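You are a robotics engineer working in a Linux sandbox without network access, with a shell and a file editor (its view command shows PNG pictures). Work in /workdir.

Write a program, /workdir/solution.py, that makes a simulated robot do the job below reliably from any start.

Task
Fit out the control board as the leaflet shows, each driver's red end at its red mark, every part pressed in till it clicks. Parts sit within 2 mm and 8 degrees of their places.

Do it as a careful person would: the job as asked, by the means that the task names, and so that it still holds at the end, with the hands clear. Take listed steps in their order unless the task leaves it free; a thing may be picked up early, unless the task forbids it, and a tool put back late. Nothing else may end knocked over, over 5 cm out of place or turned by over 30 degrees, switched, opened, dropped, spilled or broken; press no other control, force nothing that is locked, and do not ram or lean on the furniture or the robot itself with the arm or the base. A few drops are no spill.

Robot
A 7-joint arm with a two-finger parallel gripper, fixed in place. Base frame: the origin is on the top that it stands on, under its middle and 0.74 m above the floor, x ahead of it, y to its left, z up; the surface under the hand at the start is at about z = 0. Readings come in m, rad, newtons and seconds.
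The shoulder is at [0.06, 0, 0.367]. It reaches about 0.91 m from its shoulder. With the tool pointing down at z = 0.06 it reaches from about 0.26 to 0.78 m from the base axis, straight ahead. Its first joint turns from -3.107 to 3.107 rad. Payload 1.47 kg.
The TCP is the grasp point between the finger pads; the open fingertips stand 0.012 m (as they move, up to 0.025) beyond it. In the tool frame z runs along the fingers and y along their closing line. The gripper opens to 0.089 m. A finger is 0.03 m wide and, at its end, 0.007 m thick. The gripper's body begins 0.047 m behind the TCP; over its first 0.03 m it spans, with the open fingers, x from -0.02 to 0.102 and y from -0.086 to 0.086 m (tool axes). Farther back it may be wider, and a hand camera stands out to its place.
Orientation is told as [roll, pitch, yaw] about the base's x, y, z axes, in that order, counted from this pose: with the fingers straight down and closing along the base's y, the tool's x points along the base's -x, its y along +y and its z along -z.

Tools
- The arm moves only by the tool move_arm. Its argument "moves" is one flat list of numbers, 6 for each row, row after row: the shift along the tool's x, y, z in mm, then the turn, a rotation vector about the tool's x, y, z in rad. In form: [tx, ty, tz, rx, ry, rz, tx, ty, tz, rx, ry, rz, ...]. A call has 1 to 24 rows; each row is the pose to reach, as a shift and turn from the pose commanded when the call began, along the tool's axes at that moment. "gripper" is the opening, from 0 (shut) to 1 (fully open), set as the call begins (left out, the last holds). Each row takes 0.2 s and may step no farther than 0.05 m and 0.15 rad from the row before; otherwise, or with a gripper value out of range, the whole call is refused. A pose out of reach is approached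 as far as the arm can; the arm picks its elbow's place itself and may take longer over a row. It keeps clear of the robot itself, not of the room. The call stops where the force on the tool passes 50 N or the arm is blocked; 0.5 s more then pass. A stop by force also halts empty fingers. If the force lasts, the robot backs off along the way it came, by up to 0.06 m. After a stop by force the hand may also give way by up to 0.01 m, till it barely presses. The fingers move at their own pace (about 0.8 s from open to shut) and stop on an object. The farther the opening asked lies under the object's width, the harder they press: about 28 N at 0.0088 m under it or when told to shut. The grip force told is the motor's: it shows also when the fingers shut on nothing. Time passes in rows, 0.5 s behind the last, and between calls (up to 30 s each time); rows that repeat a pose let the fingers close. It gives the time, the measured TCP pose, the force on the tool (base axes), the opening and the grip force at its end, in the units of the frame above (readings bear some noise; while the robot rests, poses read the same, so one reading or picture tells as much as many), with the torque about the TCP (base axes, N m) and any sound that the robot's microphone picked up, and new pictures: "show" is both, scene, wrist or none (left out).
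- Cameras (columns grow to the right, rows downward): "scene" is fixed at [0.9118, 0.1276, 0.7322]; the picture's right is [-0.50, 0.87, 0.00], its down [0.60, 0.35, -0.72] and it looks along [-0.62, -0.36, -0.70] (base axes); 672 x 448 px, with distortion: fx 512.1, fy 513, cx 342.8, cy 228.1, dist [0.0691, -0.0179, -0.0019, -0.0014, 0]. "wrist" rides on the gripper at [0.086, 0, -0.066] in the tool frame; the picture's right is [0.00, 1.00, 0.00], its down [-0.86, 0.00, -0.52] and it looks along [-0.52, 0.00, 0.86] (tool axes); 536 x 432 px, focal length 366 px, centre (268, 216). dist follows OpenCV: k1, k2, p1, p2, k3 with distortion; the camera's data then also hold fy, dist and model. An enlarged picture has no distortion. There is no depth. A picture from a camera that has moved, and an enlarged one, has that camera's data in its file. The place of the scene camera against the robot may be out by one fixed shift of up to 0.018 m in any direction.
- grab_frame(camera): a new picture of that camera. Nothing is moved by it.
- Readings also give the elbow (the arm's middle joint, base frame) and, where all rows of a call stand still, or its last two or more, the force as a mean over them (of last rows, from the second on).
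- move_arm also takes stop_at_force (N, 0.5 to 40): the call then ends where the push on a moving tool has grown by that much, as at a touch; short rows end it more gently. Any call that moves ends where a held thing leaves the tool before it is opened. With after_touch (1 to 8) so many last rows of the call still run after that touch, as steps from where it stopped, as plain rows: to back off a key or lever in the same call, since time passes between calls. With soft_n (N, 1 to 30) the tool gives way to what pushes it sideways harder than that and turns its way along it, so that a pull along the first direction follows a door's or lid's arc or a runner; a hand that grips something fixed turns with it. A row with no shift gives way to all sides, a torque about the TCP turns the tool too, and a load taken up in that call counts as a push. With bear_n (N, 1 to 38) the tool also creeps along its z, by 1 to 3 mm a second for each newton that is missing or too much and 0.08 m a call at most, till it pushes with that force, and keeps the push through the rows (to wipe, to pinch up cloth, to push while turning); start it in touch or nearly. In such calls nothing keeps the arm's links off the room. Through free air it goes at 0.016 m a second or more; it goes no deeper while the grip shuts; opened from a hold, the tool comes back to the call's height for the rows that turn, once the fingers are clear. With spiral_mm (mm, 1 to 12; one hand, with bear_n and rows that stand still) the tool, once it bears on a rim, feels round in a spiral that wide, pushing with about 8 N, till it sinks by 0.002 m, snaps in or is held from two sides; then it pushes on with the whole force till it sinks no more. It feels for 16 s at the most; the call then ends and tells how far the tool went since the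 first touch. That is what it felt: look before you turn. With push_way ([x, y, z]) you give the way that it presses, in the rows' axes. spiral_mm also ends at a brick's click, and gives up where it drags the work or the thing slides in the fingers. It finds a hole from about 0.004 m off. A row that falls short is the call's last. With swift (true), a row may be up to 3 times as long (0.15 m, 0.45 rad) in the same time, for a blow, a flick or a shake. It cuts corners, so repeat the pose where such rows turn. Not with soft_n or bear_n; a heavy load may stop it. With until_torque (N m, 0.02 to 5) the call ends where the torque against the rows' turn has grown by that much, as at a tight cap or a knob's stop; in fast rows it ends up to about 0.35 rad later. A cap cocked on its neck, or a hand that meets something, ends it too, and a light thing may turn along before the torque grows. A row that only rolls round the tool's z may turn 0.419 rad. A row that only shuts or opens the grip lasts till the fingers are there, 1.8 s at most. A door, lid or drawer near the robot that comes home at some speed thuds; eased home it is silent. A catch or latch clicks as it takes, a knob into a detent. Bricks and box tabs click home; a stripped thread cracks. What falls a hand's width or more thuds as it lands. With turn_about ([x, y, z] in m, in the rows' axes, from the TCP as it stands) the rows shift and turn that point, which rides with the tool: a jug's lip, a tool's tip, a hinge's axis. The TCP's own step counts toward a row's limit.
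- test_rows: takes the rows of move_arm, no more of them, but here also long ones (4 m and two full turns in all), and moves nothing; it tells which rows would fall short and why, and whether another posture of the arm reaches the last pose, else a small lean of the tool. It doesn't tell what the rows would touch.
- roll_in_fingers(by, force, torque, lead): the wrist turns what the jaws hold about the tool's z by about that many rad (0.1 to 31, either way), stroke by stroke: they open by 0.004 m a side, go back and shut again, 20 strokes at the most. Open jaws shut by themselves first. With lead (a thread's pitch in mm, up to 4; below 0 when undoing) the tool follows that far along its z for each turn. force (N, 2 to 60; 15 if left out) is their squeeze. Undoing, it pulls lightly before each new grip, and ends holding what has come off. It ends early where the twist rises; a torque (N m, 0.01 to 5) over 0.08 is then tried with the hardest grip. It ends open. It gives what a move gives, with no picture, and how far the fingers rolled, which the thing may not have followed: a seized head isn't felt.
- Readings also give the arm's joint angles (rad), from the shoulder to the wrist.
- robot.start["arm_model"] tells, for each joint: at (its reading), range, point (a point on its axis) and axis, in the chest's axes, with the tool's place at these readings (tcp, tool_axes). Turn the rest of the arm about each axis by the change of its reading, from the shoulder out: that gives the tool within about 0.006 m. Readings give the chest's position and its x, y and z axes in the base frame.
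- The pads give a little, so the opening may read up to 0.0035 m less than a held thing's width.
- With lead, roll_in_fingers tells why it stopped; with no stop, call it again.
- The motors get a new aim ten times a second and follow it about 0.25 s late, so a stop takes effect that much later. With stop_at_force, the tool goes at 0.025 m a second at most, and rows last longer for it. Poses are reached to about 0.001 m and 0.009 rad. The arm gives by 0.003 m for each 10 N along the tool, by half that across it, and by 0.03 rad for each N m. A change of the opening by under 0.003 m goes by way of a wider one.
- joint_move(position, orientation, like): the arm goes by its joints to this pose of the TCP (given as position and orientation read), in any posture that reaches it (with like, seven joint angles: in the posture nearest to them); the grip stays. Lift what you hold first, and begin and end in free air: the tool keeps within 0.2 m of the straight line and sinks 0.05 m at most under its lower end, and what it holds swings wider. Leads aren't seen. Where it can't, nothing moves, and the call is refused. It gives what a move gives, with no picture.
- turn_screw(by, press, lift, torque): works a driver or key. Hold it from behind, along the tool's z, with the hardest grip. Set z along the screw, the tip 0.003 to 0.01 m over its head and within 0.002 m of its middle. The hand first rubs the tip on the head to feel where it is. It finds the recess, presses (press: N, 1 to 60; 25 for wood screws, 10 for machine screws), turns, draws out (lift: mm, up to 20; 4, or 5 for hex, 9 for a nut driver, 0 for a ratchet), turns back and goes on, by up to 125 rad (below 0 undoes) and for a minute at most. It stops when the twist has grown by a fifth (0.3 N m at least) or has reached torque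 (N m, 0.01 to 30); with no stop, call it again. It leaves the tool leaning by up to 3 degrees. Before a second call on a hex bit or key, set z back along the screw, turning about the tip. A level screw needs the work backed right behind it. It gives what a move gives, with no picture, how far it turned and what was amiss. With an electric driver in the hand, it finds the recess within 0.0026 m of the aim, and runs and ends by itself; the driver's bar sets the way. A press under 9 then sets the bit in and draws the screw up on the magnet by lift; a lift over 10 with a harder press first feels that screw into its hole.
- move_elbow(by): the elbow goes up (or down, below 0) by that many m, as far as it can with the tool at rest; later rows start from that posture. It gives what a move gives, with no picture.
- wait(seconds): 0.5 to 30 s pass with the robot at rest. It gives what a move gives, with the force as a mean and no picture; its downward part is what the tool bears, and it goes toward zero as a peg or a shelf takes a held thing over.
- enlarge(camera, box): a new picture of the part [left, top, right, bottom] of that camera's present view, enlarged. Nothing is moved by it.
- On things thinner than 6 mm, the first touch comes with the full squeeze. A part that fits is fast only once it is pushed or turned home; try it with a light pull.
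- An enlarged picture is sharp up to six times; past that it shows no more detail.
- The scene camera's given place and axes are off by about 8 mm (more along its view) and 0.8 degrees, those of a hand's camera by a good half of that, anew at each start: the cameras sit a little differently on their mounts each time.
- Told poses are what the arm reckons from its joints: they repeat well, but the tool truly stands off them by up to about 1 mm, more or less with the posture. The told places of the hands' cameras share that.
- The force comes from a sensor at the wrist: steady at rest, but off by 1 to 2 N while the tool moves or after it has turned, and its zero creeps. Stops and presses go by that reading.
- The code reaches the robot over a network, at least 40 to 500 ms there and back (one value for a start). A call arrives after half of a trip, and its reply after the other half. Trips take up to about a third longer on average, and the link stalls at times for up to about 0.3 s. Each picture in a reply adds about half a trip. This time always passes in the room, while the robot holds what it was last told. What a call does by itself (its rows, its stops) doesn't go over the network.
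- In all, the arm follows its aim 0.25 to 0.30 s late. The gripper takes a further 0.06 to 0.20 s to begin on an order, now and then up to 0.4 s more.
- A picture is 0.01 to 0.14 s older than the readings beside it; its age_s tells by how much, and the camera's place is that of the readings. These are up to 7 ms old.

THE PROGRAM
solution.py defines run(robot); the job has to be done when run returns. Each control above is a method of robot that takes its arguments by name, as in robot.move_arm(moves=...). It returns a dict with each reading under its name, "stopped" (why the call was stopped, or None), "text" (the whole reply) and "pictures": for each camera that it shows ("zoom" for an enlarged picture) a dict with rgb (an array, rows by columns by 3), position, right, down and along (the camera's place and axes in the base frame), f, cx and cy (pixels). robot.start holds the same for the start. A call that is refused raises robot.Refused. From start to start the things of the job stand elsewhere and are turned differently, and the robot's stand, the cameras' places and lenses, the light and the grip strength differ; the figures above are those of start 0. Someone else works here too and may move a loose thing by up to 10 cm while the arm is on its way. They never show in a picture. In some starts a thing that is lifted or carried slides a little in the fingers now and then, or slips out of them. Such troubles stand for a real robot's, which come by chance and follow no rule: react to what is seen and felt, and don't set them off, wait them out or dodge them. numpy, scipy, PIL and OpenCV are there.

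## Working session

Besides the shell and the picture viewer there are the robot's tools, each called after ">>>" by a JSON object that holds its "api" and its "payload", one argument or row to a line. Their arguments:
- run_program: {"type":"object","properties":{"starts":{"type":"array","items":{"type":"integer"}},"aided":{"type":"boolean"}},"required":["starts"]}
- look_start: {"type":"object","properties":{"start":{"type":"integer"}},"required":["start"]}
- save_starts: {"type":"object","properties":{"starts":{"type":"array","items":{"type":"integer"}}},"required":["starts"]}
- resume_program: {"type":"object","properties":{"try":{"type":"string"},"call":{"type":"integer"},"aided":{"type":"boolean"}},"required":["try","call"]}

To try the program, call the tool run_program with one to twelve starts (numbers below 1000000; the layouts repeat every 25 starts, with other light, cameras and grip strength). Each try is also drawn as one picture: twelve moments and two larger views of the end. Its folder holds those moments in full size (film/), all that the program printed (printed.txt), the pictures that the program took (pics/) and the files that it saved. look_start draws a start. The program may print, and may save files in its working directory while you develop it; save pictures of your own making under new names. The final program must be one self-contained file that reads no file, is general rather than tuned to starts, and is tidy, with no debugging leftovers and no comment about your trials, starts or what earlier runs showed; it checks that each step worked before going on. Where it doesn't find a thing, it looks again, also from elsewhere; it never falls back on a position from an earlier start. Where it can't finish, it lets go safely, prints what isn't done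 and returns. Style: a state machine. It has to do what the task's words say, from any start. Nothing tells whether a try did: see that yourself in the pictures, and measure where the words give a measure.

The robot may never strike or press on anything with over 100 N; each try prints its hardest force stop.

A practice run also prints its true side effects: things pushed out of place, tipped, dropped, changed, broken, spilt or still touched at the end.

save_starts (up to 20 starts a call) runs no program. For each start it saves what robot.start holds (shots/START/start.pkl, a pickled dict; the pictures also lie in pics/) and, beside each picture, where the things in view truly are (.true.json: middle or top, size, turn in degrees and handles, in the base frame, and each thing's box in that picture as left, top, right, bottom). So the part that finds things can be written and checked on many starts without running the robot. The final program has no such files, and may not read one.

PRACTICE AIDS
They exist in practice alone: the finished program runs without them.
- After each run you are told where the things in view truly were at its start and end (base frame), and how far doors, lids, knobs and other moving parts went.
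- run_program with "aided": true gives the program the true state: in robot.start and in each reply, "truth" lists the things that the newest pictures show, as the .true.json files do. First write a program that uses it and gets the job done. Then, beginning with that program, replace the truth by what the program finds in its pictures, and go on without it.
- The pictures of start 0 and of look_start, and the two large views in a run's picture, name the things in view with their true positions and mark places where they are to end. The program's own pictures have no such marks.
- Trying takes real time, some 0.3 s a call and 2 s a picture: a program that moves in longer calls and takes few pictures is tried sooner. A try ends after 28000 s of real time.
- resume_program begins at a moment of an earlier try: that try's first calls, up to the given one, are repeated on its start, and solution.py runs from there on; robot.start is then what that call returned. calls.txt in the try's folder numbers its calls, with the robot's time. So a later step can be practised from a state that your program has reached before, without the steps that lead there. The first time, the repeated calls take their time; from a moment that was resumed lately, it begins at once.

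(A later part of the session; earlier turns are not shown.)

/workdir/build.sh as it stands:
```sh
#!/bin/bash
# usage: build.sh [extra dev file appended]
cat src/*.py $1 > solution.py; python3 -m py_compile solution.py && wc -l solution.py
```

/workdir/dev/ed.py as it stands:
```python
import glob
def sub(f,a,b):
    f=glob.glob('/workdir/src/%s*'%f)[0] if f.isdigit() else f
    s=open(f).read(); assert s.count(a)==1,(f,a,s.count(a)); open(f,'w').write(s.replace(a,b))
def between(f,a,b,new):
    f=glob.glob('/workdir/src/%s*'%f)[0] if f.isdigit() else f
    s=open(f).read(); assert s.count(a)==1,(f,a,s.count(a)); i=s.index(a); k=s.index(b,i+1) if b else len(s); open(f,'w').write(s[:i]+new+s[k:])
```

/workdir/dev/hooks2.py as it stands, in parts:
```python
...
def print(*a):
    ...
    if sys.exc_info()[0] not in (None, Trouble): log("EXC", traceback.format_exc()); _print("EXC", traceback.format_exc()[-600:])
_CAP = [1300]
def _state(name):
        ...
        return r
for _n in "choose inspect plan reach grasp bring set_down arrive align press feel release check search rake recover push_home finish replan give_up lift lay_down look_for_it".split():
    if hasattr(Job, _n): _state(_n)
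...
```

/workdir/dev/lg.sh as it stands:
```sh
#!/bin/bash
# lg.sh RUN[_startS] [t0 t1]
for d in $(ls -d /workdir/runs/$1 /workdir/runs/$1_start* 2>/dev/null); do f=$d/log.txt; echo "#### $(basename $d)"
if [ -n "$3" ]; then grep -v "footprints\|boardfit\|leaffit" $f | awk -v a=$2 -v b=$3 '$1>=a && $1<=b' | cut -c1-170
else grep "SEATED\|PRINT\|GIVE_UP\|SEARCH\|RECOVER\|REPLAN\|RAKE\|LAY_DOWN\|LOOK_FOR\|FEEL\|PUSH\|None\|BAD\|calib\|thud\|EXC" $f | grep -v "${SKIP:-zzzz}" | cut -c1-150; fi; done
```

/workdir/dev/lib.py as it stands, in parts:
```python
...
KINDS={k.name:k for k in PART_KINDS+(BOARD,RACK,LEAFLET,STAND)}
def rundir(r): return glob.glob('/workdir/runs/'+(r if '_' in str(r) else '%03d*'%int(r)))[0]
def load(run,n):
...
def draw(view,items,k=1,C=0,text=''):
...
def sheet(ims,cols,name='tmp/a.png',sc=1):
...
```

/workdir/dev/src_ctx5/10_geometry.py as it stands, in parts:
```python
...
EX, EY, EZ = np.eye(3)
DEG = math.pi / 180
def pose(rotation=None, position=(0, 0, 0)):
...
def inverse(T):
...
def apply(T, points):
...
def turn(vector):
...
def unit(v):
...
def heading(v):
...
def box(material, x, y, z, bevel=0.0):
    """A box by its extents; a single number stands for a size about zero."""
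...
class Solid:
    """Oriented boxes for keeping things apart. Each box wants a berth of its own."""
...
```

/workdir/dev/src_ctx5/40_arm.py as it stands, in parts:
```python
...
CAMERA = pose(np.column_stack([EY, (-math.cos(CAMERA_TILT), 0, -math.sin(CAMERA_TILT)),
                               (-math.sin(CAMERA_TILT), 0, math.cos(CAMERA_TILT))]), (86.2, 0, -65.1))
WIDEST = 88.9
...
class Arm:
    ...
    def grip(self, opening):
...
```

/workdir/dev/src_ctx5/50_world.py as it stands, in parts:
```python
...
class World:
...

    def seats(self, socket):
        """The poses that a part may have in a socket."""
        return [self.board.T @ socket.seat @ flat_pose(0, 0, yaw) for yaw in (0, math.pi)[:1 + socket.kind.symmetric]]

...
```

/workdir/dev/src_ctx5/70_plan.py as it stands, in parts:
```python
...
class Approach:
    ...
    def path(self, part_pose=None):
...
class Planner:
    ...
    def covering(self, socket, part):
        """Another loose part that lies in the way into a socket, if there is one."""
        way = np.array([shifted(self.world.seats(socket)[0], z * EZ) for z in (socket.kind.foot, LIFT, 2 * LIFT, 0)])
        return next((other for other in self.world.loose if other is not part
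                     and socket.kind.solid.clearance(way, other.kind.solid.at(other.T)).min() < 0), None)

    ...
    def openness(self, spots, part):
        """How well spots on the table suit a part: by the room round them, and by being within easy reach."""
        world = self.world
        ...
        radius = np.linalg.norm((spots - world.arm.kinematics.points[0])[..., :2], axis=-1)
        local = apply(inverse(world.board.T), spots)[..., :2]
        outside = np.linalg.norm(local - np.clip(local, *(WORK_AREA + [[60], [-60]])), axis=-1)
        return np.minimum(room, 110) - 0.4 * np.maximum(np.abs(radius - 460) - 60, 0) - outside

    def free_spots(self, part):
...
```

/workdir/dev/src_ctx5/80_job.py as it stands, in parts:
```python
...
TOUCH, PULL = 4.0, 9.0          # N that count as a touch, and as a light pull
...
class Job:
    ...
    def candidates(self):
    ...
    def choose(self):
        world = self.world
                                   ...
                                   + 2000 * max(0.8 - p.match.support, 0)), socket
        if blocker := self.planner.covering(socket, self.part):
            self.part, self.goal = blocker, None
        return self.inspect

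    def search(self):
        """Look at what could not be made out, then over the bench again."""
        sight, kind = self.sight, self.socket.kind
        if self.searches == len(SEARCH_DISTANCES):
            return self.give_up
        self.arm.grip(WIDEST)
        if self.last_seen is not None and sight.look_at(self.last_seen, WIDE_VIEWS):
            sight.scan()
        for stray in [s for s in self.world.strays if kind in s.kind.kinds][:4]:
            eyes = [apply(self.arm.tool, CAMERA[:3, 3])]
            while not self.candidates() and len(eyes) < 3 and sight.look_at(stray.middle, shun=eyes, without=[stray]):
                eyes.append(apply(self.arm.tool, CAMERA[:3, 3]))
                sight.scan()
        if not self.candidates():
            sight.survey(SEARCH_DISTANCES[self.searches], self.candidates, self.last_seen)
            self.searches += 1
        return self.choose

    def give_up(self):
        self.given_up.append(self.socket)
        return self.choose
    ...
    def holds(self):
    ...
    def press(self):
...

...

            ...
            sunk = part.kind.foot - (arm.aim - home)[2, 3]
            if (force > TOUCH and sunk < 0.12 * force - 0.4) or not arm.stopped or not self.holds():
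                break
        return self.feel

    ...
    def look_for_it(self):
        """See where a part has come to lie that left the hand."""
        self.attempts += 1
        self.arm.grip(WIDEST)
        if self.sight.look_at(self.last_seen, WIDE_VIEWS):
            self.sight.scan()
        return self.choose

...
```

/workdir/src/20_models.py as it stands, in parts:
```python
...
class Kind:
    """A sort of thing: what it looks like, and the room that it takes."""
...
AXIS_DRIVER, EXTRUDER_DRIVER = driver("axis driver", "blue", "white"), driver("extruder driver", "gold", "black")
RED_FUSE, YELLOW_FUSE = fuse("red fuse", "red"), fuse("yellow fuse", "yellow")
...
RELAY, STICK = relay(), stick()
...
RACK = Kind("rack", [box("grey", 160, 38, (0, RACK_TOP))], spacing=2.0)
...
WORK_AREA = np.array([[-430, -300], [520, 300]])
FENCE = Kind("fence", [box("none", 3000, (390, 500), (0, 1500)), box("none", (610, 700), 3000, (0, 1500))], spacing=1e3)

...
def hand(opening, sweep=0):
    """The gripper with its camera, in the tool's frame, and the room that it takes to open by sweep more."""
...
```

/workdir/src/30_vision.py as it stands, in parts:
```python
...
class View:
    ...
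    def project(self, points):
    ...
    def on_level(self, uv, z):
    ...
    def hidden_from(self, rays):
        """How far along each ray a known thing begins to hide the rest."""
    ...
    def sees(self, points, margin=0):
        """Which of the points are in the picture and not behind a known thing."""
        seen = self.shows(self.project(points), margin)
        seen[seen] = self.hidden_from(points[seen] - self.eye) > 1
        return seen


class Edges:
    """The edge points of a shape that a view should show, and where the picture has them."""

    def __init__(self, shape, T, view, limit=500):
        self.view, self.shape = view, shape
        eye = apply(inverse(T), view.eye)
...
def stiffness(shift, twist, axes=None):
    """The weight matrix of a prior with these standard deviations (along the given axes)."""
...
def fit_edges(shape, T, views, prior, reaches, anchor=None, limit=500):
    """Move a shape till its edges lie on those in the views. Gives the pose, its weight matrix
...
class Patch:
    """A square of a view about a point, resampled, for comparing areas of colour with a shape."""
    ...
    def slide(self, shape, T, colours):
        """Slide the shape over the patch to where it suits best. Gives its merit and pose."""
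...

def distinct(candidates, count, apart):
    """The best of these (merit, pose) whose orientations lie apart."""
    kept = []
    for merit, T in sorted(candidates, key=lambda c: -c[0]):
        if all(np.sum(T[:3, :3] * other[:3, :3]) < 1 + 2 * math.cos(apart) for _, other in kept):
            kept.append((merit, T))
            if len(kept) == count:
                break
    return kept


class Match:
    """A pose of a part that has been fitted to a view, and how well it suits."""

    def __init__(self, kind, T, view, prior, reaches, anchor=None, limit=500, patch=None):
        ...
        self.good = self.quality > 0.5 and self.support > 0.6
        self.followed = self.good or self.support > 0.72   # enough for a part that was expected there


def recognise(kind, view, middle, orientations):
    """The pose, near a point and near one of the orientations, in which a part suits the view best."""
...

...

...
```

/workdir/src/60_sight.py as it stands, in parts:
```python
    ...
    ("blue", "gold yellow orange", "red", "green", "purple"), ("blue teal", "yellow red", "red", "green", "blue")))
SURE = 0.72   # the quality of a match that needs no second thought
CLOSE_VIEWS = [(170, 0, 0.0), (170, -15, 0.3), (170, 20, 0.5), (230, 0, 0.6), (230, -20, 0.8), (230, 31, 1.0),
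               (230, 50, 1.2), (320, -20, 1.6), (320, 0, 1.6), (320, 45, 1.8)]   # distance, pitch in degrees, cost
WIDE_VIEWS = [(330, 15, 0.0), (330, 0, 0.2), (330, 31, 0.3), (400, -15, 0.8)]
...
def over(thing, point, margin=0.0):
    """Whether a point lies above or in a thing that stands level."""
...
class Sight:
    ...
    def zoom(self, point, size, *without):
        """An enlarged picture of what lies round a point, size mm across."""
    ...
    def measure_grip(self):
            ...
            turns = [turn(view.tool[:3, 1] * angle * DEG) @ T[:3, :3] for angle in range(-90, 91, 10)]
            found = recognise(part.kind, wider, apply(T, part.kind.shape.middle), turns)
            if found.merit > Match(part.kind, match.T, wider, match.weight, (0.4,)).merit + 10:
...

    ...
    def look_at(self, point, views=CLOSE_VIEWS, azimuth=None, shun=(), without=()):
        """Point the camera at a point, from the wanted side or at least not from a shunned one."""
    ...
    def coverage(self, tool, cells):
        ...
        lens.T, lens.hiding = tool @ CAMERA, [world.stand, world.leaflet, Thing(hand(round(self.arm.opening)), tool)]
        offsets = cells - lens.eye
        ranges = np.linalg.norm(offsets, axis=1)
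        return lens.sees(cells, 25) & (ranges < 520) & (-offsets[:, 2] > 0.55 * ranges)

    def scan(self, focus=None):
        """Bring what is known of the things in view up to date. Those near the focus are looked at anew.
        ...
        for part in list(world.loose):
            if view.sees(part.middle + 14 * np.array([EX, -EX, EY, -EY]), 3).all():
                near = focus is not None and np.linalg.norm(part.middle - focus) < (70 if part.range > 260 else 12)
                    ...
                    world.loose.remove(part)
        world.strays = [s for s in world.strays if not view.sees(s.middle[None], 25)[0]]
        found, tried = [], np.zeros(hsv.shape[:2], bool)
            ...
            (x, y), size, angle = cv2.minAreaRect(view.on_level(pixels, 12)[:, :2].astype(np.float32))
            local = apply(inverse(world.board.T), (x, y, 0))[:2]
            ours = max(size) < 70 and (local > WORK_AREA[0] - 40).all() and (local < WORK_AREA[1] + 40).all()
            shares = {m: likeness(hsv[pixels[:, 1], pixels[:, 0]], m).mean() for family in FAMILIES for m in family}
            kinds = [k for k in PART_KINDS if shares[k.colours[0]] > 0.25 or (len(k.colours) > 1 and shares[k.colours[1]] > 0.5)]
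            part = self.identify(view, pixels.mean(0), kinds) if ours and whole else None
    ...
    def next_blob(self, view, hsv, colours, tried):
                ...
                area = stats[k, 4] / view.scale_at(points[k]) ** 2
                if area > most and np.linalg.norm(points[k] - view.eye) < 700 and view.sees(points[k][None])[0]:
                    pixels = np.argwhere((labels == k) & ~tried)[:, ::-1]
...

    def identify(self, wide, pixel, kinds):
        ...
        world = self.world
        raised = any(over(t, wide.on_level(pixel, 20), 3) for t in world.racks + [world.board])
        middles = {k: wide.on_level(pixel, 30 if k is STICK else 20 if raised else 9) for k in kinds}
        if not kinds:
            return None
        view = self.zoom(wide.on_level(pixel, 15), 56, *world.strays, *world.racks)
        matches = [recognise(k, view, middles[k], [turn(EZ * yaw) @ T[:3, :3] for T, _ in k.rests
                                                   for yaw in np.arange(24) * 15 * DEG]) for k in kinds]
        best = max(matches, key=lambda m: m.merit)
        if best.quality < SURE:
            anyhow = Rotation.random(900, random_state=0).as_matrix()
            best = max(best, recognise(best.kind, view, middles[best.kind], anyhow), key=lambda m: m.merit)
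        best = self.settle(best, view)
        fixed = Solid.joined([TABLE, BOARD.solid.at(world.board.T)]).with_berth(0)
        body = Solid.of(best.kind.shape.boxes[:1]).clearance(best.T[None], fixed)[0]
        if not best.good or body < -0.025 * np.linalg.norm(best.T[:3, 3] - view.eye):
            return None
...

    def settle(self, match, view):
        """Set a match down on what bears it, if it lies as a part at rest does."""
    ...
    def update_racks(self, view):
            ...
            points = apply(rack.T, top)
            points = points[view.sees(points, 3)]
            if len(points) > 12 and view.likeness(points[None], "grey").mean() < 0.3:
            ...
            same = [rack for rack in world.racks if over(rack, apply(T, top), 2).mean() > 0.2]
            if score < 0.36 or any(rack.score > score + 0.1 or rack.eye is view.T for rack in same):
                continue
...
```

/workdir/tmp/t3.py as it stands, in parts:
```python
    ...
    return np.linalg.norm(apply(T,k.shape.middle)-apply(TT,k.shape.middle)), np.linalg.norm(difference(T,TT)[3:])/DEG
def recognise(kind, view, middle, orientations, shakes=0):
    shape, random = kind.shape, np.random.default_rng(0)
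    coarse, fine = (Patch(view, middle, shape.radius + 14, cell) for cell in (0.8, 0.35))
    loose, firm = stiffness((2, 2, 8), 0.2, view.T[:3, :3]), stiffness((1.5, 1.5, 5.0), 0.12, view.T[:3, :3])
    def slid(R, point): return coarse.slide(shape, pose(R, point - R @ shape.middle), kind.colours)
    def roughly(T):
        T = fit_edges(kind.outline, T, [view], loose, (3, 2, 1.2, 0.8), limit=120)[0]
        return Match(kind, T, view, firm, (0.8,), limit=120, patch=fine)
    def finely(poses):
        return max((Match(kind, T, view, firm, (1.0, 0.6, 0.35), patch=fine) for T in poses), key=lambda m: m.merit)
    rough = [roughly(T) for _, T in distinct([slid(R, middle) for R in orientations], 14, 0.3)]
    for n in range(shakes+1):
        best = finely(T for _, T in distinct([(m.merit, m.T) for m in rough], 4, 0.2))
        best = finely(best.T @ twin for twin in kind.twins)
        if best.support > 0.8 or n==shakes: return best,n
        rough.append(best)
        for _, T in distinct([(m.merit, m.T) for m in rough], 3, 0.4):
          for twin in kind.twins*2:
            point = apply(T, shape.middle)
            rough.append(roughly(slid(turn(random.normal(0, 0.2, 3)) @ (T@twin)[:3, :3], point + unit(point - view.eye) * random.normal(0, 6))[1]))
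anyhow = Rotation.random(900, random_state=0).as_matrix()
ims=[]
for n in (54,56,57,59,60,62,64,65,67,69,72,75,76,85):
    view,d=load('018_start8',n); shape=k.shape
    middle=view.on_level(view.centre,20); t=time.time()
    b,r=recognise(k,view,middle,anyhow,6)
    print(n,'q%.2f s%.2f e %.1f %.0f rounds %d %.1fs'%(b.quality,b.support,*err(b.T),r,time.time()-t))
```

```bash
cd /workdir; export OMP_NUM_THREADS=1 OPENBLAS_NUM_THREADS=1; cat > tmp/e.py <<'E'
exec(open('/workdir/dev/ed.py').read())
between('30','def recognise(',None,'''def recognise(kind, view, middle, orientations, shakes=0):
    """The pose, near a point and near one of the orientations, in which a part suits the view best.
    Till one is sure, the best so far are shaken and fitted anew, so many times over."""
    shape, chance = kind.shape, np.random.default_rng(0)
    coarse, fine = (Patch(view, middle, shape.radius + 14, cell) for cell in (0.8, 0.35))
    slack, firm = stiffness((2, 2, 8), 0.2, view.T[:3, :3]), stiffness((1.5, 1.5, 5), 0.12, view.T[:3, :3])

    def slid(R, point):
        return coarse.slide(shape, pose(R, point - R @ shape.middle), kind.colours)

    def shaken(T):
        point = apply(T, shape.middle)
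        return slid(turn(chance.normal(0, 0.2, 3)) @ T[:3, :3], point + chance.normal(0, 6) * unit(point - view.eye))[1]

    def roughly(T):
        T = fit_edges(kind.outline, T, [view], slack, (3, 2, 1.2, 0.8), limit=120)[0]
        match = Match(kind, T, view, firm, (0.8,), limit=120, patch=fine)
        return match.merit, match.T

    def best_of(poses):
        return max((Match(kind, T, view, firm, (1.0, 0.6, 0.35), patch=fine) for T in poses), key=lambda m: m.merit)

    rough = [roughly(T) for T in distinct([slid(R, middle) for R in orientations], 12, 0.3)]
    for count in range(shakes + 1):
        if count:
            rough += [roughly(shaken(T @ twin)) for T in distinct(rough, 3, 0.4) for twin in 2 * kind.twins]
        best = best_of(distinct(rough, 4, 0.2))
        best = best_of(best.T @ twin for twin in kind.twins)
        if best.sure or best.support < 0.25 + 0.08 * count:
            break
        rough.append((best.merit, best.T))
    return best
''')
between('30','def distinct(','class Match','''def distinct(candidates, count, apart):
    """The best poses among these (merit, pose) whose orientations lie apart."""
    kept = []
    for _, T in sorted(candidates, key=lambda c: -c[0]):
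        if len(kept) < count and all(np.sum(T[:3, :3] * other[:3, :3]) < 1 + 2 * math.cos(apart) for other in kept):
            kept.append(T)
    return kept


''')
sub('30','''        self.followed =''','''        self.sure = self.quality > 0.68 and self.support > 0.79
        self.followed =''')
sub('60','''SURE = 0.72   # the quality of a match that needs no second thought
''','''ANYHOW = Rotation.random(900, random_state=0).as_matrix()
''')
sub('60','''shares[k.colours[0]] > 0.25 or (len(k.colours) > 1 and shares[k.colours[1]] > 0.5)]''','''shares[k.colours[0]] > 0.25 or max(shares[c] for c in k.colours) > 0.5]''')
between('60','        raised = any(','        fixed = Solid.joined','''        if not kinds:
            return None
        raised = any(over(t, wide.on_level(pixel, 20), 3) for t in world.racks + [world.board])
        middles = {k: wide.on_level(pixel, 30 if k is STICK else 22 if raised else 9) for k in kinds}
        view = self.zoom(wide.on_level(pixel, 15), 58, *world.strays, *world.racks)
        matches = [recognise(k, view, middles[k], [turn(EZ * yaw) @ T[:3, :3] for T, _ in k.rests
                                                   for yaw in np.arange(24) * 15 * DEG]) for k in kinds]
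        best = max(matches, key=lambda m: m.merit)
        for kind in [m.kind for m in sorted(matches, key=lambda m: -m.merit)]:
            if not best.sure:
                best = max(best, recognise(kind, view, middles[kind], ANYHOW, 6), key=lambda m: m.merit)
        best = self.settle(best, view)
''')
sub('60','''apply(T, part.kind.shape.middle), turns)''','''apply(T, part.kind.shape.middle), turns, 2)''')
E
python3 tmp/e.py; cat > dev/idtest.py <<'E'
exec(open('/workdir/dev/lib.py').read())
# re-run identification on logged dumps: idtest.py run [numbers]
run=sys.argv[1]; ns=[int(a) for a in sys.argv[2:]] or sorted(int(os.path.basename(f)[:3]) for f in glob.glob(rundir(run)+'/dbg/*_id.jpg'))
ims=[]
for n in ns:
    view,d=load(run,n); kinds=[KINDS[k] for k in d['kinds']]; t=time.time()
    if EXTRUDER_DRIVER in kinds and AXIS_DRIVER not in kinds: kinds.append(AXIS_DRIVER)
    old=Match(KINDS[d['kind']],d['pose'],view,stiffness(1.5,.1),(.5,.35))
    z=apply(d['pose'],old.kind.shape.middle)[2]
    middles={k:view.on_level(view.project(d['middle']),30 if k is STICK else 22 if z>15 else 9) for k in kinds}
    matches = [recognise(k, view, middles[k], [turn(EZ * yaw) @ T[:3, :3] for T, _ in k.rests for yaw in np.arange(24) * 15 * DEG]) for k in kinds]
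    best = max(matches, key=lambda m: m.merit); deep=not best.sure
    for kind in [m.kind for m in sorted(matches, key=lambda m: -m.merit)]:
        if not best.sure: best = max(best, recognise(kind, view, middles[kind], ANYHOW, 6), key=lambda m: m.merit)
    dd=np.linalg.norm(apply(best.T,best.kind.shape.middle)-apply(old.T,old.kind.shape.middle))
    if deep or dd>3 or best.kind is not old.kind or len(sys.argv)>2:
        print(n,old.kind.name,'q%.2f s%.2f'%(old.quality,old.support),'->',best.kind.name,'q%.2f s%.2f'%(best.quality,best.support),'moved %.1f'%dd,'deep' if deep else '','d %.0f'%np.linalg.norm(best.T[:3,3]-view.eye),'%.1fs'%(time.time()-t),flush=True)
        ims.append(draw(view,[(best.kind.shape,best.T)],text='%d %s s%.2f'%(n,best.kind.name,best.support)))
if ims: sheet(ims[:12],4,'tmp/a.png',0.75)
E
(python3 dev/idtest.py 018_start8; python3 dev/idtest.py 018_start3) > tmp/o1.txt 2>&1 & (python3 dev/idtest.py 017_start15; python3 dev/idtest.py 018_start11)  > tmp/o2.txt 2>&1; wait; cat tmp/o1.txt tmp/o2.txt
```

```text
4 stick q0.83 s0.91 -> stick q0.84 s0.93 moved 5.0  d 414 0.4s
17 axis driver q0.49 s0.16 -> axis driver q0.48 s0.15 moved 1.5 deep d 381 1.8s
23 relay q0.54 s0.35 -> relay q0.53 s0.41 moved 18.2 deep d 661 10.6s
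24 axis driver q0.48 s0.31 -> axis driver q0.46 s0.30 moved 7.9 deep d 532 3.1s
26 axis driver q0.44 s0.17 -> axis driver q0.43 s0.20 moved 3.9 deep d 394 3.2s
42 stick q0.75 s0.77 -> stick q0.75 s0.77 moved 0.4 deep d 187 4.9s
54 axis driver q0.80 s0.67 -> axis driver q0.90 s0.89 moved 5.8 deep d 308 2.5s
56 axis driver q0.72 s0.55 -> axis driver q0.90 s0.86 moved 8.5 deep d 170 2.6s
57 axis driver q0.65 s0.46 -> axis driver q0.89 s0.85 moved 8.2 deep d 170 3.4s
59 axis driver q0.54 s0.35 -> axis driver q0.79 s0.91 moved 14.2 deep d 174 2.3s
60 axis driver q0.60 s0.52 -> axis driver q0.63 s0.92 moved 11.7 deep d 174 13.1s
62 axis driver q0.77 s0.64 -> axis driver q0.90 s0.86 moved 8.8 deep d 232 3.2s
64 axis driver q0.77 s0.64 -> axis driver q0.91 s0.87 moved 6.3 deep d 166 2.0s
65 axis driver q0.72 s0.57 -> axis driver q0.90 s0.85 moved 10.1 deep d 166 2.7s
67 axis driver q0.72 s0.54 -> axis driver q0.92 s0.91 moved 0.9 deep d 232 2.4s
69 axis driver q0.65 s0.66 -> axis driver q0.88 s0.90 moved 1.6 deep d 174 2.5s
72 axis driver q0.81 s0.72 -> axis driver q0.89 s0.86 moved 4.7 deep d 177 2.0s
75 axis driver q0.69 s0.51 -> axis driver q0.89 s0.86 moved 5.1 deep d 170 1.9s
76 axis driver q0.78 s0.67 -> axis driver q0.92 s0.87 moved 0.9 deep d 170 3.1s
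79 axis driver q0.87 s0.84 -> axis driver q0.87 s0.84 moved 0.3 deep d 174 3.2s
85 extruder driver q0.00 s0.36 -> axis driver q0.78 s0.92 moved 22.7  d 304 2.2s
3 stick q0.72 s0.76 -> stick q0.76 s0.83 moved 3.7  d 414 0.7s
11 wide plug q0.84 s0.85 -> wide plug q0.85 s0.80 moved 1.3 deep d 305 3.0s
13 red fuse q0.80 s0.74 -> red fuse q0.85 s0.83 moved 15.1 deep d 474 3.3s
15 axis driver q0.50 s0.28 -> axis driver q0.45 s0.28 moved 9.8 deep d 477 3.7s
17 yellow fuse q0.00 s0.53 -> yellow fuse q0.00 s0.46 moved 7.7 deep d 425 11.7s
20 extruder driver q0.62 s0.63 -> extruder driver q0.60 s0.86 moved 1.6 deep d 320 14.9s
25 axis driver q0.49 s0.21 -> axis driver q0.48 s0.23 moved 8.2 deep d 448 3.6s
29 stick q0.74 s0.71 -> stick q0.76 s0.75 moved 0.5 deep d 195 5.2s
59 axis driver q0.48 s0.29 -> axis driver q0.46 s0.29 moved 6.1 deep d 232 2.9s
82 yellow fuse q0.81 s0.71 -> yellow fuse q0.85 s0.77 moved 1.8 deep d 201 15.4s
94 yellow fuse q0.87 s0.87 -> yellow fuse q0.87 s0.87 moved 0.0 deep d 176 2.6s
172 relay q0.76 s0.75 -> relay q0.77 s0.79 moved 0.6 deep d 184 12.7s
3 wide plug q0.84 s0.74 -> wide plug q0.88 s0.82 moved 10.3 deep d 449 3.8s
4 relay q0.81 s0.78 -> relay q0.81 s0.77 moved 1.7 deep d 426 11.3s
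5 stick q0.76 s0.76 -> stick q0.76 s0.75 moved 0.1 deep d 439 5.1s
6 narrow plug q0.83 s0.76 -> narrow plug q0.84 s0.78 moved 2.0 deep d 408 9.6s
8 extruder driver q0.82 s0.80 -> extruder driver q0.79 s0.72 moved 0.5 deep d 381 21.9s
16 relay q0.52 s0.33 -> relay q0.46 s0.28 moved 7.9 deep d 474 9.6s
17 axis driver q0.47 s0.14 -> axis driver q0.45 s0.14 moved 2.3 deep d 416 1.9s
25 axis driver q0.47 s0.25 -> axis driver q0.46 s0.18 moved 4.4 deep d 614 3.2s
28 axis driver q0.82 s0.80 -> axis driver q0.82 s0.79 moved 0.2 deep d 206 2.2s
56 relay q0.52 s0.31 -> relay q0.51 s0.33 moved 2.2 deep d 300 9.9s
148 narrow plug q0.83 s0.74 -> narrow plug q0.82 s0.70 moved 3.1 deep d 162 7.0s
177 narrow plug q0.82 s0.73 -> narrow plug q0.81 s0.72 moved 1.0 deep d 170 9.2s
214 relay q0.81 s0.73 -> relay q0.83 s0.76 moved 0.7 deep d 169 12.3s
298 stick q0.68 s0.76 -> stick q0.68 s0.77 moved 0.5 deep d 180 4.7s
9 relay q0.53 s0.33 -> relay q0.55 s0.36 moved 28.1 deep d 489 13.8s
10 axis driver q0.46 s0.25 -> axis driver q0.43 s0.24 moved 26.6 deep d 512 2.4s
11 stick q0.75 s0.73 -> stick q0.77 s0.76 moved 0.2 deep d 360 5.2s
21 axis driver q0.63 s0.55 -> axis driver q0.62 s0.55 moved 2.1 deep d 667 5.0s
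25 axis driver q0.44 s0.14 -> axis driver q0.52 s0.25 moved 6.9 deep d 442 3.3s
53 axis driver q0.48 s0.20 -> axis driver q0.49 s0.24 moved 0.4 deep d 326 2.5s
71 axis driver q0.55 s0.29 -> axis driver q0.62 s0.30 moved 15.7 deep d 416 3.8s
74 axis driver q0.57 s0.26 -> axis driver q0.53 s0.24 moved 7.6 deep d 424 3.2s
88 axis driver q0.49 s0.17 -> axis driver q0.47 s0.21 moved 5.9 deep d 333 3.2s
```

```bash
cd /workdir; export OMP_NUM_THREADS=1 OPENBLAS_NUM_THREADS=1; cat > tmp/t4.py <<'E'
exec(open('/workdir/dev/lib.py').read())
for run in ('018_start8','018_start11','018_start3','017_start15','017_start1'):
    ns=sorted(int(os.path.basename(f)[:3]) for f in glob.glob(rundir(run)+'/dbg/*_scan.jpg'))
    seen={}
    for n in ns:
        d=pickle.load(open(f'{rundir(run)}/dbg/{n:03d}.pkl','rb'))
        for k,T in d['things']:
            if k=='rack':
                key=next((q for q in seen if np.hypot(q[0]-T[0,3],q[1]-T[1,3])<15),(round(T[0,3]),round(T[1,3]),round(heading(T[:3,0])/DEG)))
                seen.setdefault(key,[]).append(n)
    print(run,{k:(v[0],v[-1]) for k,v in seen.items()}, 'last',ns[-1])
    s=int(run.split('start')[1])
    for t in json.load(open(glob.glob(f'shots/{s}/pics/*scene.true.json')[0])) if False else []: pass
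E
python3 tmp/t4.py; grep -i -A30 "^start 8\b\|^== 8\b\|^# 8\b" tmp/all.txt | head -5; head -30 tmp/all.txt
```

```text
018_start8 {(231, 475, 90): (10, 124), (415, 369, 90): (10, 124), (341, -5, 90): (15, 124), (231, -15, 90): (15, 124), (478, 867, 90): (25, 25), (590, 956, 48): (27, 124), (499, 872, 90): (27, 124), (580, 818, 6): (27, 124)} last 124
018_start11 {(529, -347, 135): (8, 100), (211, -24, 134): (8, 8), (244, 66, 133): (16, 100), (179, 3, 135): (16, 100), (87, 491, 99): (16, 100), (597, -258, 135): (19, 100)} last 100
018_start3 {(230, 475, 90): (10, 184), (372, 423, 86): (10, 184), (341, -5, 90): (14, 184), (231, -15, 90): (14, 184), (744, 483, 168): (28, 184), (247, 293, 0): (134, 184), (231, 170, 2): (173, 184)} last 184
017_start15 {(252, 4, 135): (13, 299), (459, 66, 130): (13, 299), (599, -343, 135): (15, 299), (669, -258, 135): (15, 299), (139, 492, 136): (19, 299), (176, 555, 92): (19, 299), (718, 465, 41): (24, 299)} last 299
017_start1 {(526, -47, 135): (8, 190), (455, -131, 135): (8, 190), (224, 295, 133): (18, 190), (110, 215, 135): (18, 190)} last 190
== start 0 [0.2765, -0.2506, 0.2893] [0.0, 0.0, 0.0] scene [0.9118 0.1276 0.7322] 365.5
   axis driver              0.421  -0.397  0.012 r=0.58 yaw  -165 tilt   0 [0.015, 0.02, 0.023]
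   axis driver              0.434  -0.238  0.007 r=0.49 yaw  -180 tilt  99 [0.015, 0.02, 0.023]
   axis driver              0.606  -0.075  0.020 r=0.61 yaw  -150 tilt   0 [0.015, 0.02, 0.023]
   bed relay                0.151  -0.068  0.012 r=0.17 yaw  -105 tilt   0 [0.029, 0.013, 0.023]
   blade fuse               0.195  -0.423  0.002 r=0.47 yaw    57 tilt  87 [0.019, 0.005, 0.019]
   blade fuse               0.295  -0.416  0.002 r=0.51 yaw    15 tilt  87 [0.019, 0.005, 0.019]
   control board leaflet    0.267  -0.561  0.133 r=0.62 yaw  -179 tilt   0 [0.42, 0.193, 0.265]
   extruder driver          0.475  -0.245  0.012 r=0.53 yaw  -141 tilt   0 [0.015, 0.02, 0.023]
   extruder driver          0.643  -0.296  0.012 r=0.71 yaw    54 tilt   0 [0.015, 0.02, 0.023]
   firmware stick           0.482  -0.343  0.027 r=0.59 yaw   178 tilt   0 [0.018, 0.009, 0.044]
   module rack              0.085  -0.230  0.008 r=0.25 yaw   180 tilt   0 [0.16, 0.038, 0.015]
   module rack              0.095  -0.340  0.008 r=0.35 yaw   180 tilt   0 [0.16, 0.038, 0.015]
   module rack              0.534  -0.345  0.008 r=0.64 yaw   178 tilt   0 [0.16, 0.038, 0.015]
   narrow terminal plug    -0.044  -0.357  0.010 r=0.36 yaw    16 tilt   0 [0.013, 0.015, 0.02]
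   narrow terminal plug     0.149  -0.411  0.010 r=0.44 yaw   -42 tilt   0 [0.013, 0.015, 0.02]
   wide terminal plug      -0.013  -0.175  0.010 r=0.18 yaw    -4 tilt   0 [0.023, 0.015, 0.02]
== start 1 [0.3329, 0.2976, 0.2936] [0.0, 0.0, 0.0] scene [ 0.1442 -0.2864  1.0019] 365.5
   axis driver              0.224   0.296  0.020 r=0.37 yaw   -46 tilt   0 [0.015, 0.02, 0.023]
   axis driver              0.347   0.219  0.012 r=0.41 yaw   -26 tilt   0 [0.015, 0.02, 0.023]
   bed relay                0.449   0.042  0.012 r=0.45 yaw   -94 tilt   0 [0.029, 0.013, 0.023]
   blade fuse               0.572   0.058  0.002 r=0.57 yaw    65 tilt  87 [0.019, 0.005, 0.019]
   blade fuse               0.648  -0.122  0.002 r=0.66 yaw  -155 tilt  87 [0.019, 0.005, 0.019]
   control board leaflet    0.477   0.329  0.133 r=0.58 yaw   -43 tilt   0 [0.42, 0.193, 0.265]
   extruder driver          0.161   0.275  0.012 r=0.32 yaw   -88 tilt   0 [0.015, 0.02, 0.023]
   extruder driver          0.287   0.325  0.012 r=0.43 yaw  -148 tilt   0 [0.015, 0.02, 0.023]
   firmware stick           0.260   0.258  0.027 r=0.37 yaw   -46 tilt   0 [0.018, 0.009, 0.044]
   module rack              0.110   0.216  0.008 r=0.24 yaw   -45 tilt   0 [0.16, 0.038, 0.015]
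   module rack              0.224   0.296  0.008 r=0.37 yaw   -46 tilt   0 [0.16, 0.038, 0.015]
   narrow terminal plug     0.294  -0.093  0.010 r=0.31 yaw  -119 tilt   0 [0.013, 0.015, 0.02]
```

```bash
cd /workdir; export OMP_NUM_THREADS=1 OPENBLAS_NUM_THREADS=1; cat > tmp/t5.py <<'E'
exec(open('/workdir/dev/lib.py').read())
ims=[]
for run,n in (('018_start3',134),('018_start3',173),('018_start3',28),('018_start11',8),('018_start11',16),('017_start15',19),('017_start15',24),('018_start8',27),('017_start15',13)):
    v,d=load(run,n)
    ims.append(draw(v,[(RACK.shape,T) for k,T in d['things'] if k=='rack'],text='%s %d'%(run,n)))
sheet(ims,3)
E
python3 tmp/t5.py
```

```text
(no output)
```

View /workdir/tmp/a.png

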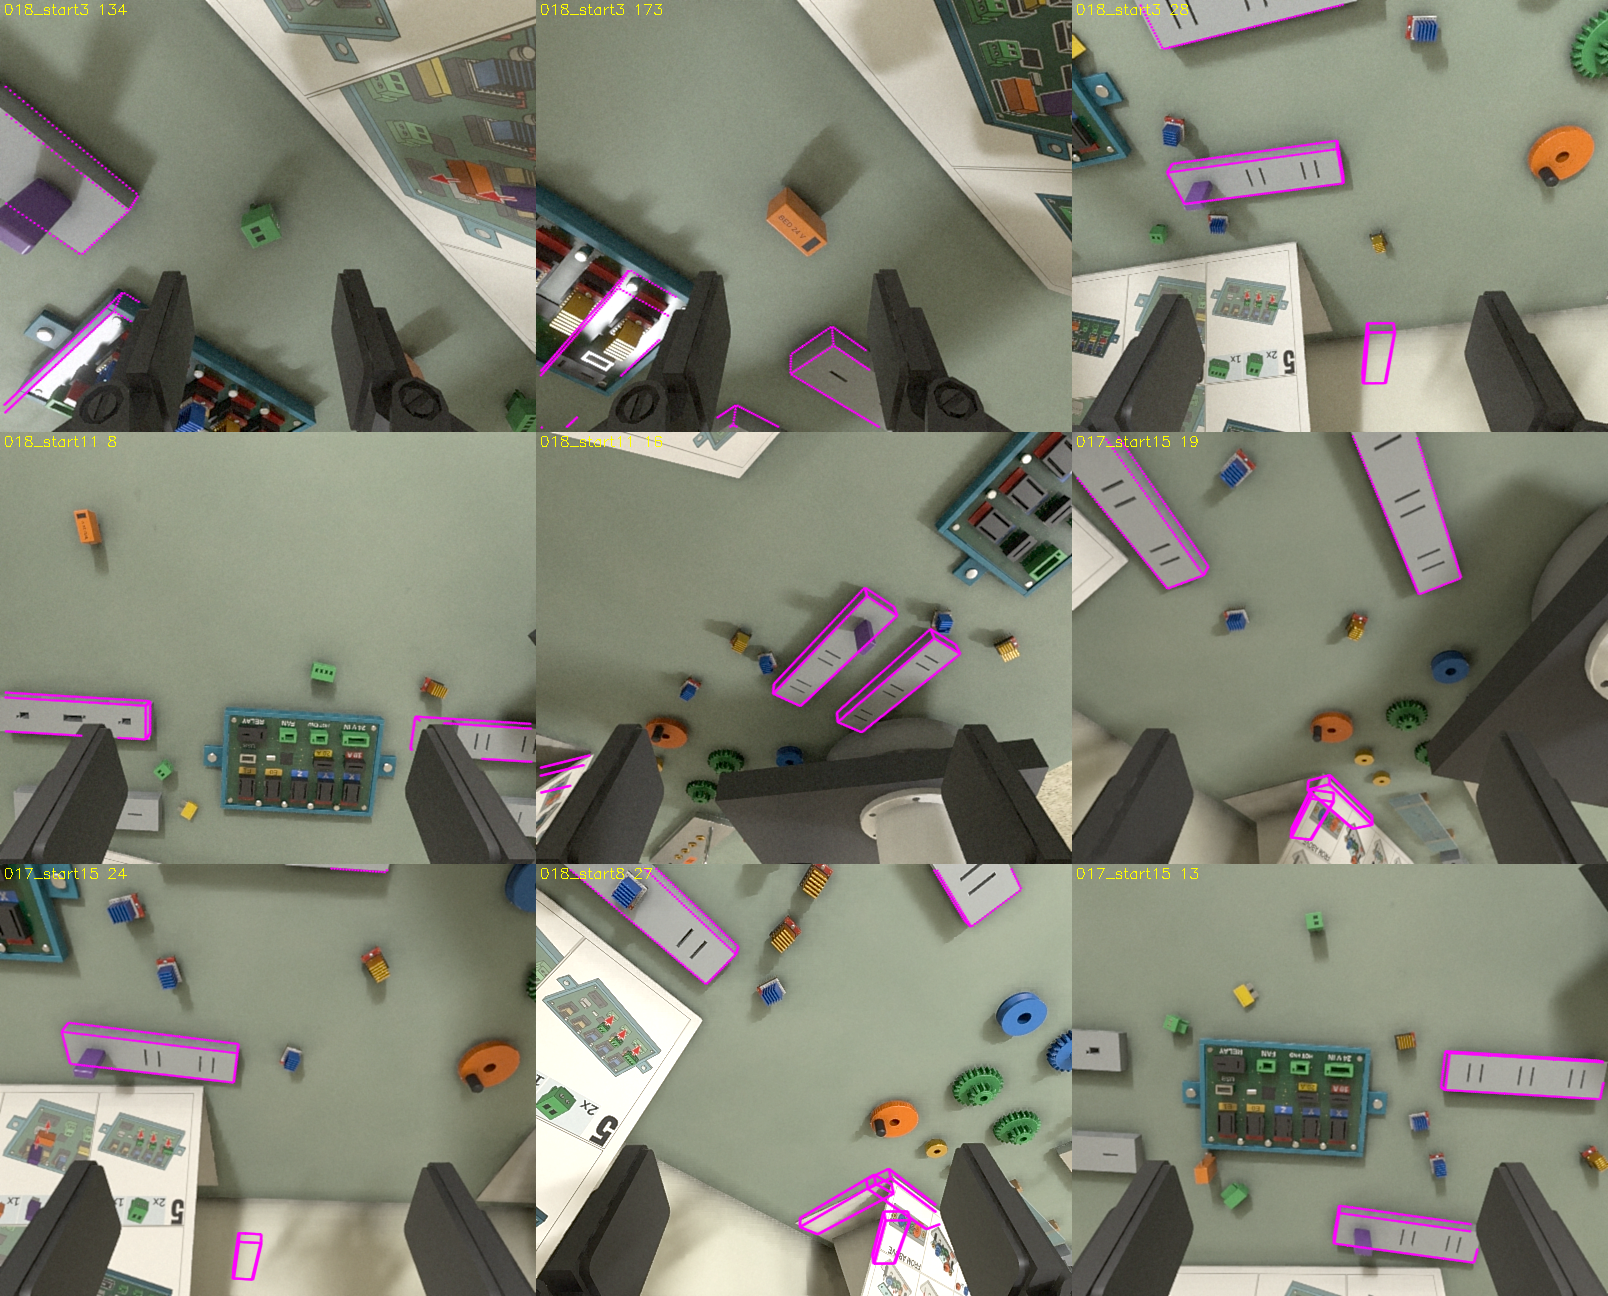

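```bash
cd /workdir; export OMP_NUM_THREADS=1 OPENBLAS_NUM_THREADS=1; cat > tmp/t6.py <<'E'
exec(open('/workdir/dev/lib.py').read())
for run,n,pts in (('018_start8',27,[(352,310),(262,356),(400,350),(160,308),(355,258),(445,150)]),('017_start15',19,[(252,345),(157,362),(300,390),(258,297),(378,235)]),('017_start15',24,[(210,330),(490,350),(530,295),(490,200)])):
    v,d=load(run,n); B=[T for k,T in d['things'] if k=='board'][0]
    print(run,'base in board frame',apply(inverse(B),(0,0,0)).round(),[tuple(apply(inverse(B),v.on_level(p,0))[:2].round()) for p in pts])
    print('  racks',[tuple(apply(inverse(B),T[:3,3])[:2].round()) for k,T in d['things'] if k=='rack'])
E
python3 tmp/t6.py
```

```text
018_start8 base in board frame [ 230. -271.    1.] [(np.float64(-573.0), np.float64(218.0)), (np.float64(-581.0), np.float64(399.0)), (np.float64(-719.0), np.float64(224.0)), (np.float64(-386.0), np.float64(411.0)), (np.float64(-485.0), np.float64(154.0)), (np.float64(-416.0), np.float64(7.0))]
  racks [(np.float64(236.0), np.float64(70.0)), (np.float64(246.0), np.float64(-39.0)), (np.float64(-246.0), np.float64(-40.0)), (np.float64(-139.0), np.float64(145.0)), (np.float64(-725.0), np.float64(320.0)), (np.float64(-642.0), np.float64(229.0)), (np.float64(-587.0), np.float64(310.0))]
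017_start15 base in board frame [-420. -221.    1.] [(np.float64(-592.0), np.float64(218.0)), (np.float64(-572.0), np.float64(386.0)), (np.float64(-774.0), np.float64(215.0)), (np.float64(-486.0), np.float64(153.0)), (np.float64(-443.0), np.float64(-21.0))]
  racks [(np.float64(-244.0), np.float64(-40.0)), (np.float64(-142.0), np.float64(150.0)), (np.float64(245.0), np.float64(-40.0)), (np.float64(235.0), np.float64(70.0)), (np.float64(-670.0), np.float64(226.0)), (np.float64(-688.0), np.float64(296.0))]
017_start15 base in board frame [-420. -221.    1.] [(np.float64(-184.0), np.float64(416.0)), (np.float64(-623.0), np.float64(447.0)), (np.float64(-610.0), np.float64(303.0)), (np.float64(-483.0), np.float64(149.0))]
  racks [(np.float64(-244.0), np.float64(-40.0)), (np.float64(245.0), np.float64(-40.0)), (np.float64(-670.0), np.float64(226.0)), (np.float64(-688.0), np.float64(296.0)), (np.float64(234.0), np.float64(71.0)), (np.float64(-143.0), np.float64(150.0)), (np.float64(-241.0), np.float64(616.0))]
```

```bash
cd /workdir; export OMP_NUM_THREADS=1 OPENBLAS_NUM_THREADS=1; cat > tmp/t7.py <<'E'
exec(open('/workdir/dev/lib.py').read())
run='018_start11'; prev=None; ims=[]
for n in sorted(int(os.path.basename(f)[:3]) for f in glob.glob(rundir(run)+'/dbg/*_scan.jpg')):
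    d=pickle.load(open(f'{rundir(run)}/dbg/{n:03d}.pkl','rb'))
    y=[T for k,T in d['things'] if k=='yellow fuse']
    if prev and not y:
        v,_=load(run,n); p=v.project(prev[0][:3,3]); print(n,p,np.linalg.norm(v.eye-prev[0][:3,3])); ims.append(draw(v,[(YELLOW_FUSE.shape,prev[0])],k=2))
    prev=y
sheet(ims,1)
E
python3 tmp/t7.py; grep -n "yellow" runs/018_start11/log.txt | cut -c1-160
```

```text
28 [256.16 420.51] 867.2769866253292
21:   33   #7 id yellow fuse mid [ 519.  -183.2    2.3] yaw -162 tilt 87 q 0.88 s 0.83 (free 0.87 0.81 low 3.8) rest d 471 2.6s
```

View /workdir/tmp/a.png

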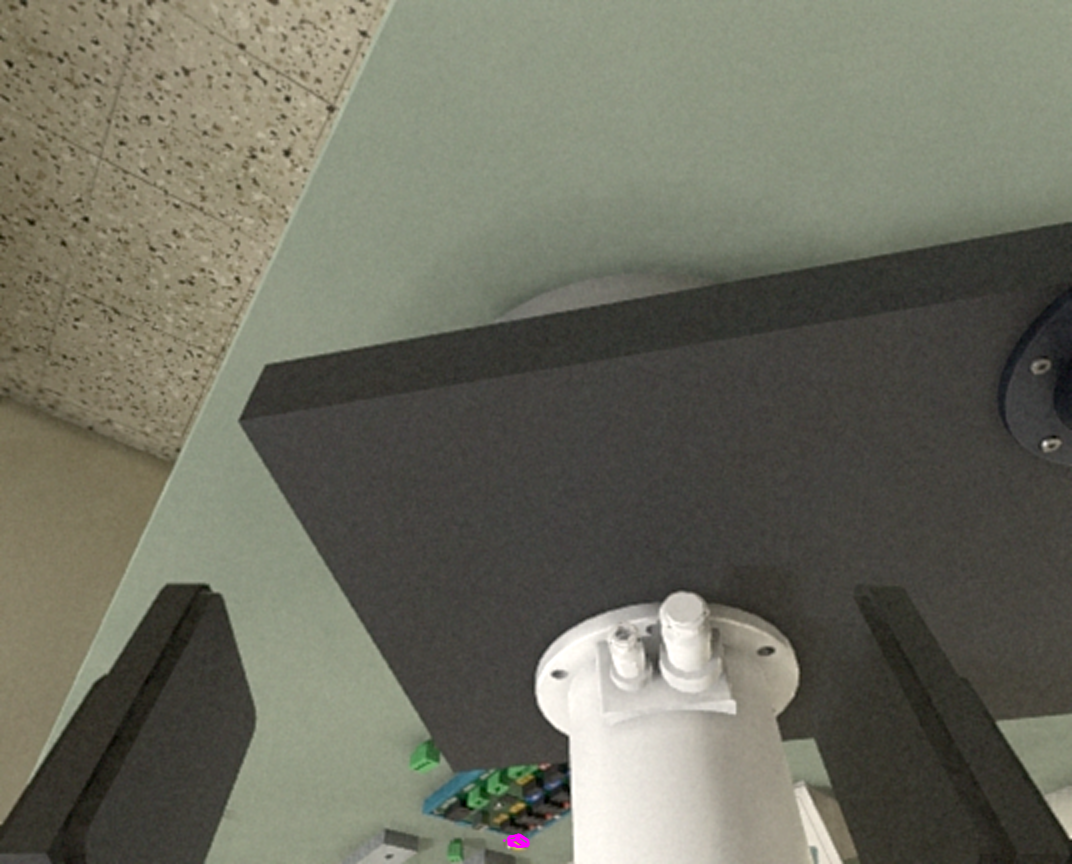

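```bash
cd /workdir; export OMP_NUM_THREADS=1 OPENBLAS_NUM_THREADS=1; cat > tmp/e.py <<'E'
exec(open('/workdir/dev/ed.py').read())
sub('30','''        seen[seen] = self.hidden_from(points[seen] - self.eye) > 1
        return seen
''','''        seen[seen] = self.hidden_from(points[seen] - self.eye) > 1
        return seen

    def overlooks(self, points, margin=0):
        """Which of the points are seen from near enough, and steeply enough, to tell what lies there."""
        offsets = points - self.eye
        ranges = np.linalg.norm(offsets, axis=1)
        return self.sees(points, margin) & (ranges < 520) & (-offsets[:, 2] > 0.55 * ranges)
''')
sub('60','''        offsets = cells - lens.eye
        ranges = np.linalg.norm(offsets, axis=1)
        return lens.sees(cells, 25) & (ranges < 520) & (-offsets[:, 2] > 0.55 * ranges)
''','''        return lens.overlooks(cells, 25)
''')
sub('60','if view.sees(part.middle + 14 *','if view.overlooks(part.middle + 14 *')
sub('60','if not view.sees(s.middle[None], 25)[0]]','if not view.overlooks(s.middle[None], 25)[0]]')
sub('60','''                if area > most and np.linalg.norm(points[k] - view.eye) < 700 and view.sees(points[k][None])[0]:''',
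 '''                if area > most and view.overlooks(points[k][None])[0]:''')
sub('60','points = points[view.sees(points, 3)]','points = points[view.overlooks(points, 3)]')
sub('60','''            local = apply(inverse(world.board.T), (x, y, 0))[:2]
            ours = max(size) < 70 and (local > WORK_AREA[0] - 40).all() and (local < WORK_AREA[1] + 40).all()
''','''            ours = max(size) < 70 and world.outside(np.array([x, y, 0])) < 60
''')
sub('60','''            if score < 0.36 or any(''','''            if score < 0.36 or world.outside(T[:3, 3]) > 0 or over(world.board, apply(T, top), -5).any():
                continue
            if any(''')
sub('50','''    def seats(self, socket):''','''    def outside(self, points):
        """How far points lie outside of the work area; with a rim, outside of its inner part."""
        local = apply(inverse(self.board.T), points)[..., :2]
        return np.linalg.norm(local - np.clip(local, *(WORK_AREA + [[rim], [-rim]])), axis=-1)

    def seats(self, socket):''')
sub('50','def outside(self, points):','def outside(self, points, rim=0):')
sub('70','''        local = apply(inverse(world.board.T), spots)[..., :2]
        outside = np.linalg.norm(local - np.clip(local, *(WORK_AREA + [[60], [-60]])), axis=-1)
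        return np.minimum(room, 110) - 0.4 * np.maximum(np.abs(radius - 460) - 60, 0) - outside
''','''        return np.minimum(room, 110) - 0.4 * np.maximum(np.abs(radius - 460) - 60, 0) - world.outside(spots, 60)
''')
sub('20','''FENCE = Kind("fence", [box("none", 3000, (390, 500), (0, 1500)), box("none", (610, 700), 3000, (0, 1500))], spacing=1e3)''',
'''FENCE = Kind("fence", [box("none", 3000, (390, 500), (0, 1500)), box("none", (610, 700), 3000, (0, 1500)),
                       box("none", (-1500, -545), (180, 400), (0, 285)), box("none", (-1500, -520), 3000, (0, 70))],
             spacing=1e3)''')
# identify: resting poses need less proof
between('60','        best = max(matches, key=lambda m: m.merit)','        fixed = Solid.joined','''        matches.sort(key=lambda m: -m.merit)
        best = self.settle(matches[0], view)
        if not best.sure and (best is matches[0] or best.support < 0.7):
            best = matches[0]
            for kind in [m.kind for m in matches]:
                if not best.sure:
                    best = max(best, recognise(kind, view, middles[kind], ANYHOW, 6), key=lambda m: m.merit)
            best = self.settle(best, view)
''')
sub('70','''        """Another loose part that lies in the way into a socket, if there is one."""''','''        """Another thing that lies in the way into a socket, if there is one."""''')
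sub('70','''for other in self.world.loose if other is not part
                     and socket''','''for other in self.world.loose + self.world.strays if other is not part
                     and socket''')
sub('80','''        if blocker := self.planner.covering(socket, self.part):
            self.part, self.goal = blocker, None
        return self.inspect
''','''        if blocker := self.planner.covering(socket, self.part):
            self.part, self.goal = blocker, None
        return self.make_out if self.part in world.strays else self.inspect

    def look_round(self, stray, finished):
        """Look at a stray from other sides, till it is finished."""
        eyes = [apply(self.arm.tool, CAMERA[:3, 3])]
        while not finished() and len(eyes) < 3 and self.sight.look_at(stray.middle, shun=eyes, without=[stray]):
            eyes.append(apply(self.arm.tool, CAMERA[:3, 3]))
            self.sight.scan()

    def make_out(self):
        """Something unknown lies in the way into the socket. If no look tells what it is, touch has to."""
        world, middle = self.world, self.part.middle
        self.attempts += 1
        self.arm.grip(WIDEST)

        def near(stray):
            return np.linalg.norm(stray.middle - middle) < 25

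        self.look_round(self.part, lambda: not any(map(near, world.strays)))
        world.strays = [s for s in world.strays if not near(s)]
        return self.choose
''')
sub('80','''            eyes = [apply(self.arm.tool, CAMERA[:3, 3])]
            while not self.candidates() and len(eyes) < 3 and sight.look_at(stray.middle, shun=eyes, without=[stray]):
                eyes.append(apply(self.arm.tool, CAMERA[:3, 3]))
                sight.scan()
''','''            self.look_round(stray, self.candidates)
''')
sub('80','''            if (force > TOUCH and sunk < 0.12 * force - 0.4) or not arm.stopped or not self.holds():
''','''            pushed_aside = np.linalg.norm((arm.tool - home)[:2, 3]) > 2.0
            if (force > TOUCH and sunk < 0.12 * force - 0.4) or pushed_aside or not arm.stopped or not self.holds():
''')
sub('80','''        """See where a part has come to lie that left the hand."""
        self.attempts += 1
        self.arm.grip(WIDEST)
        if self.sight.look_at(self.last_seen, WIDE_VIEWS):
            self.sight.scan()
''','''        """See where a part has come to lie that left the hand, and whether anything lies on the board."""
        board = self.world.board.middle
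        self.attempts += 1
        self.arm.grip(WIDEST)
        for point in [self.last_seen, board][:1 + (np.linalg.norm(self.last_seen - board) > 70)]:
            if self.sight.look_at(point, WIDE_VIEWS):
                self.sight.scan()
''')
E
python3 tmp/e.py; sed -i 's/ lay_down look_for_it"/ lay_down look_for_it make_out"/; s/_CAP = \[1300\]/_CAP = [2600]/' dev/hooks2.py; sed -i 's/LOOK_FOR\\|/LOOK_FOR\\|MAKE_OUT\\|/' dev/lg.sh; ./build.sh "dev/hooks.py dev/hooks2.py"
```

```text
2304 solution.py
```

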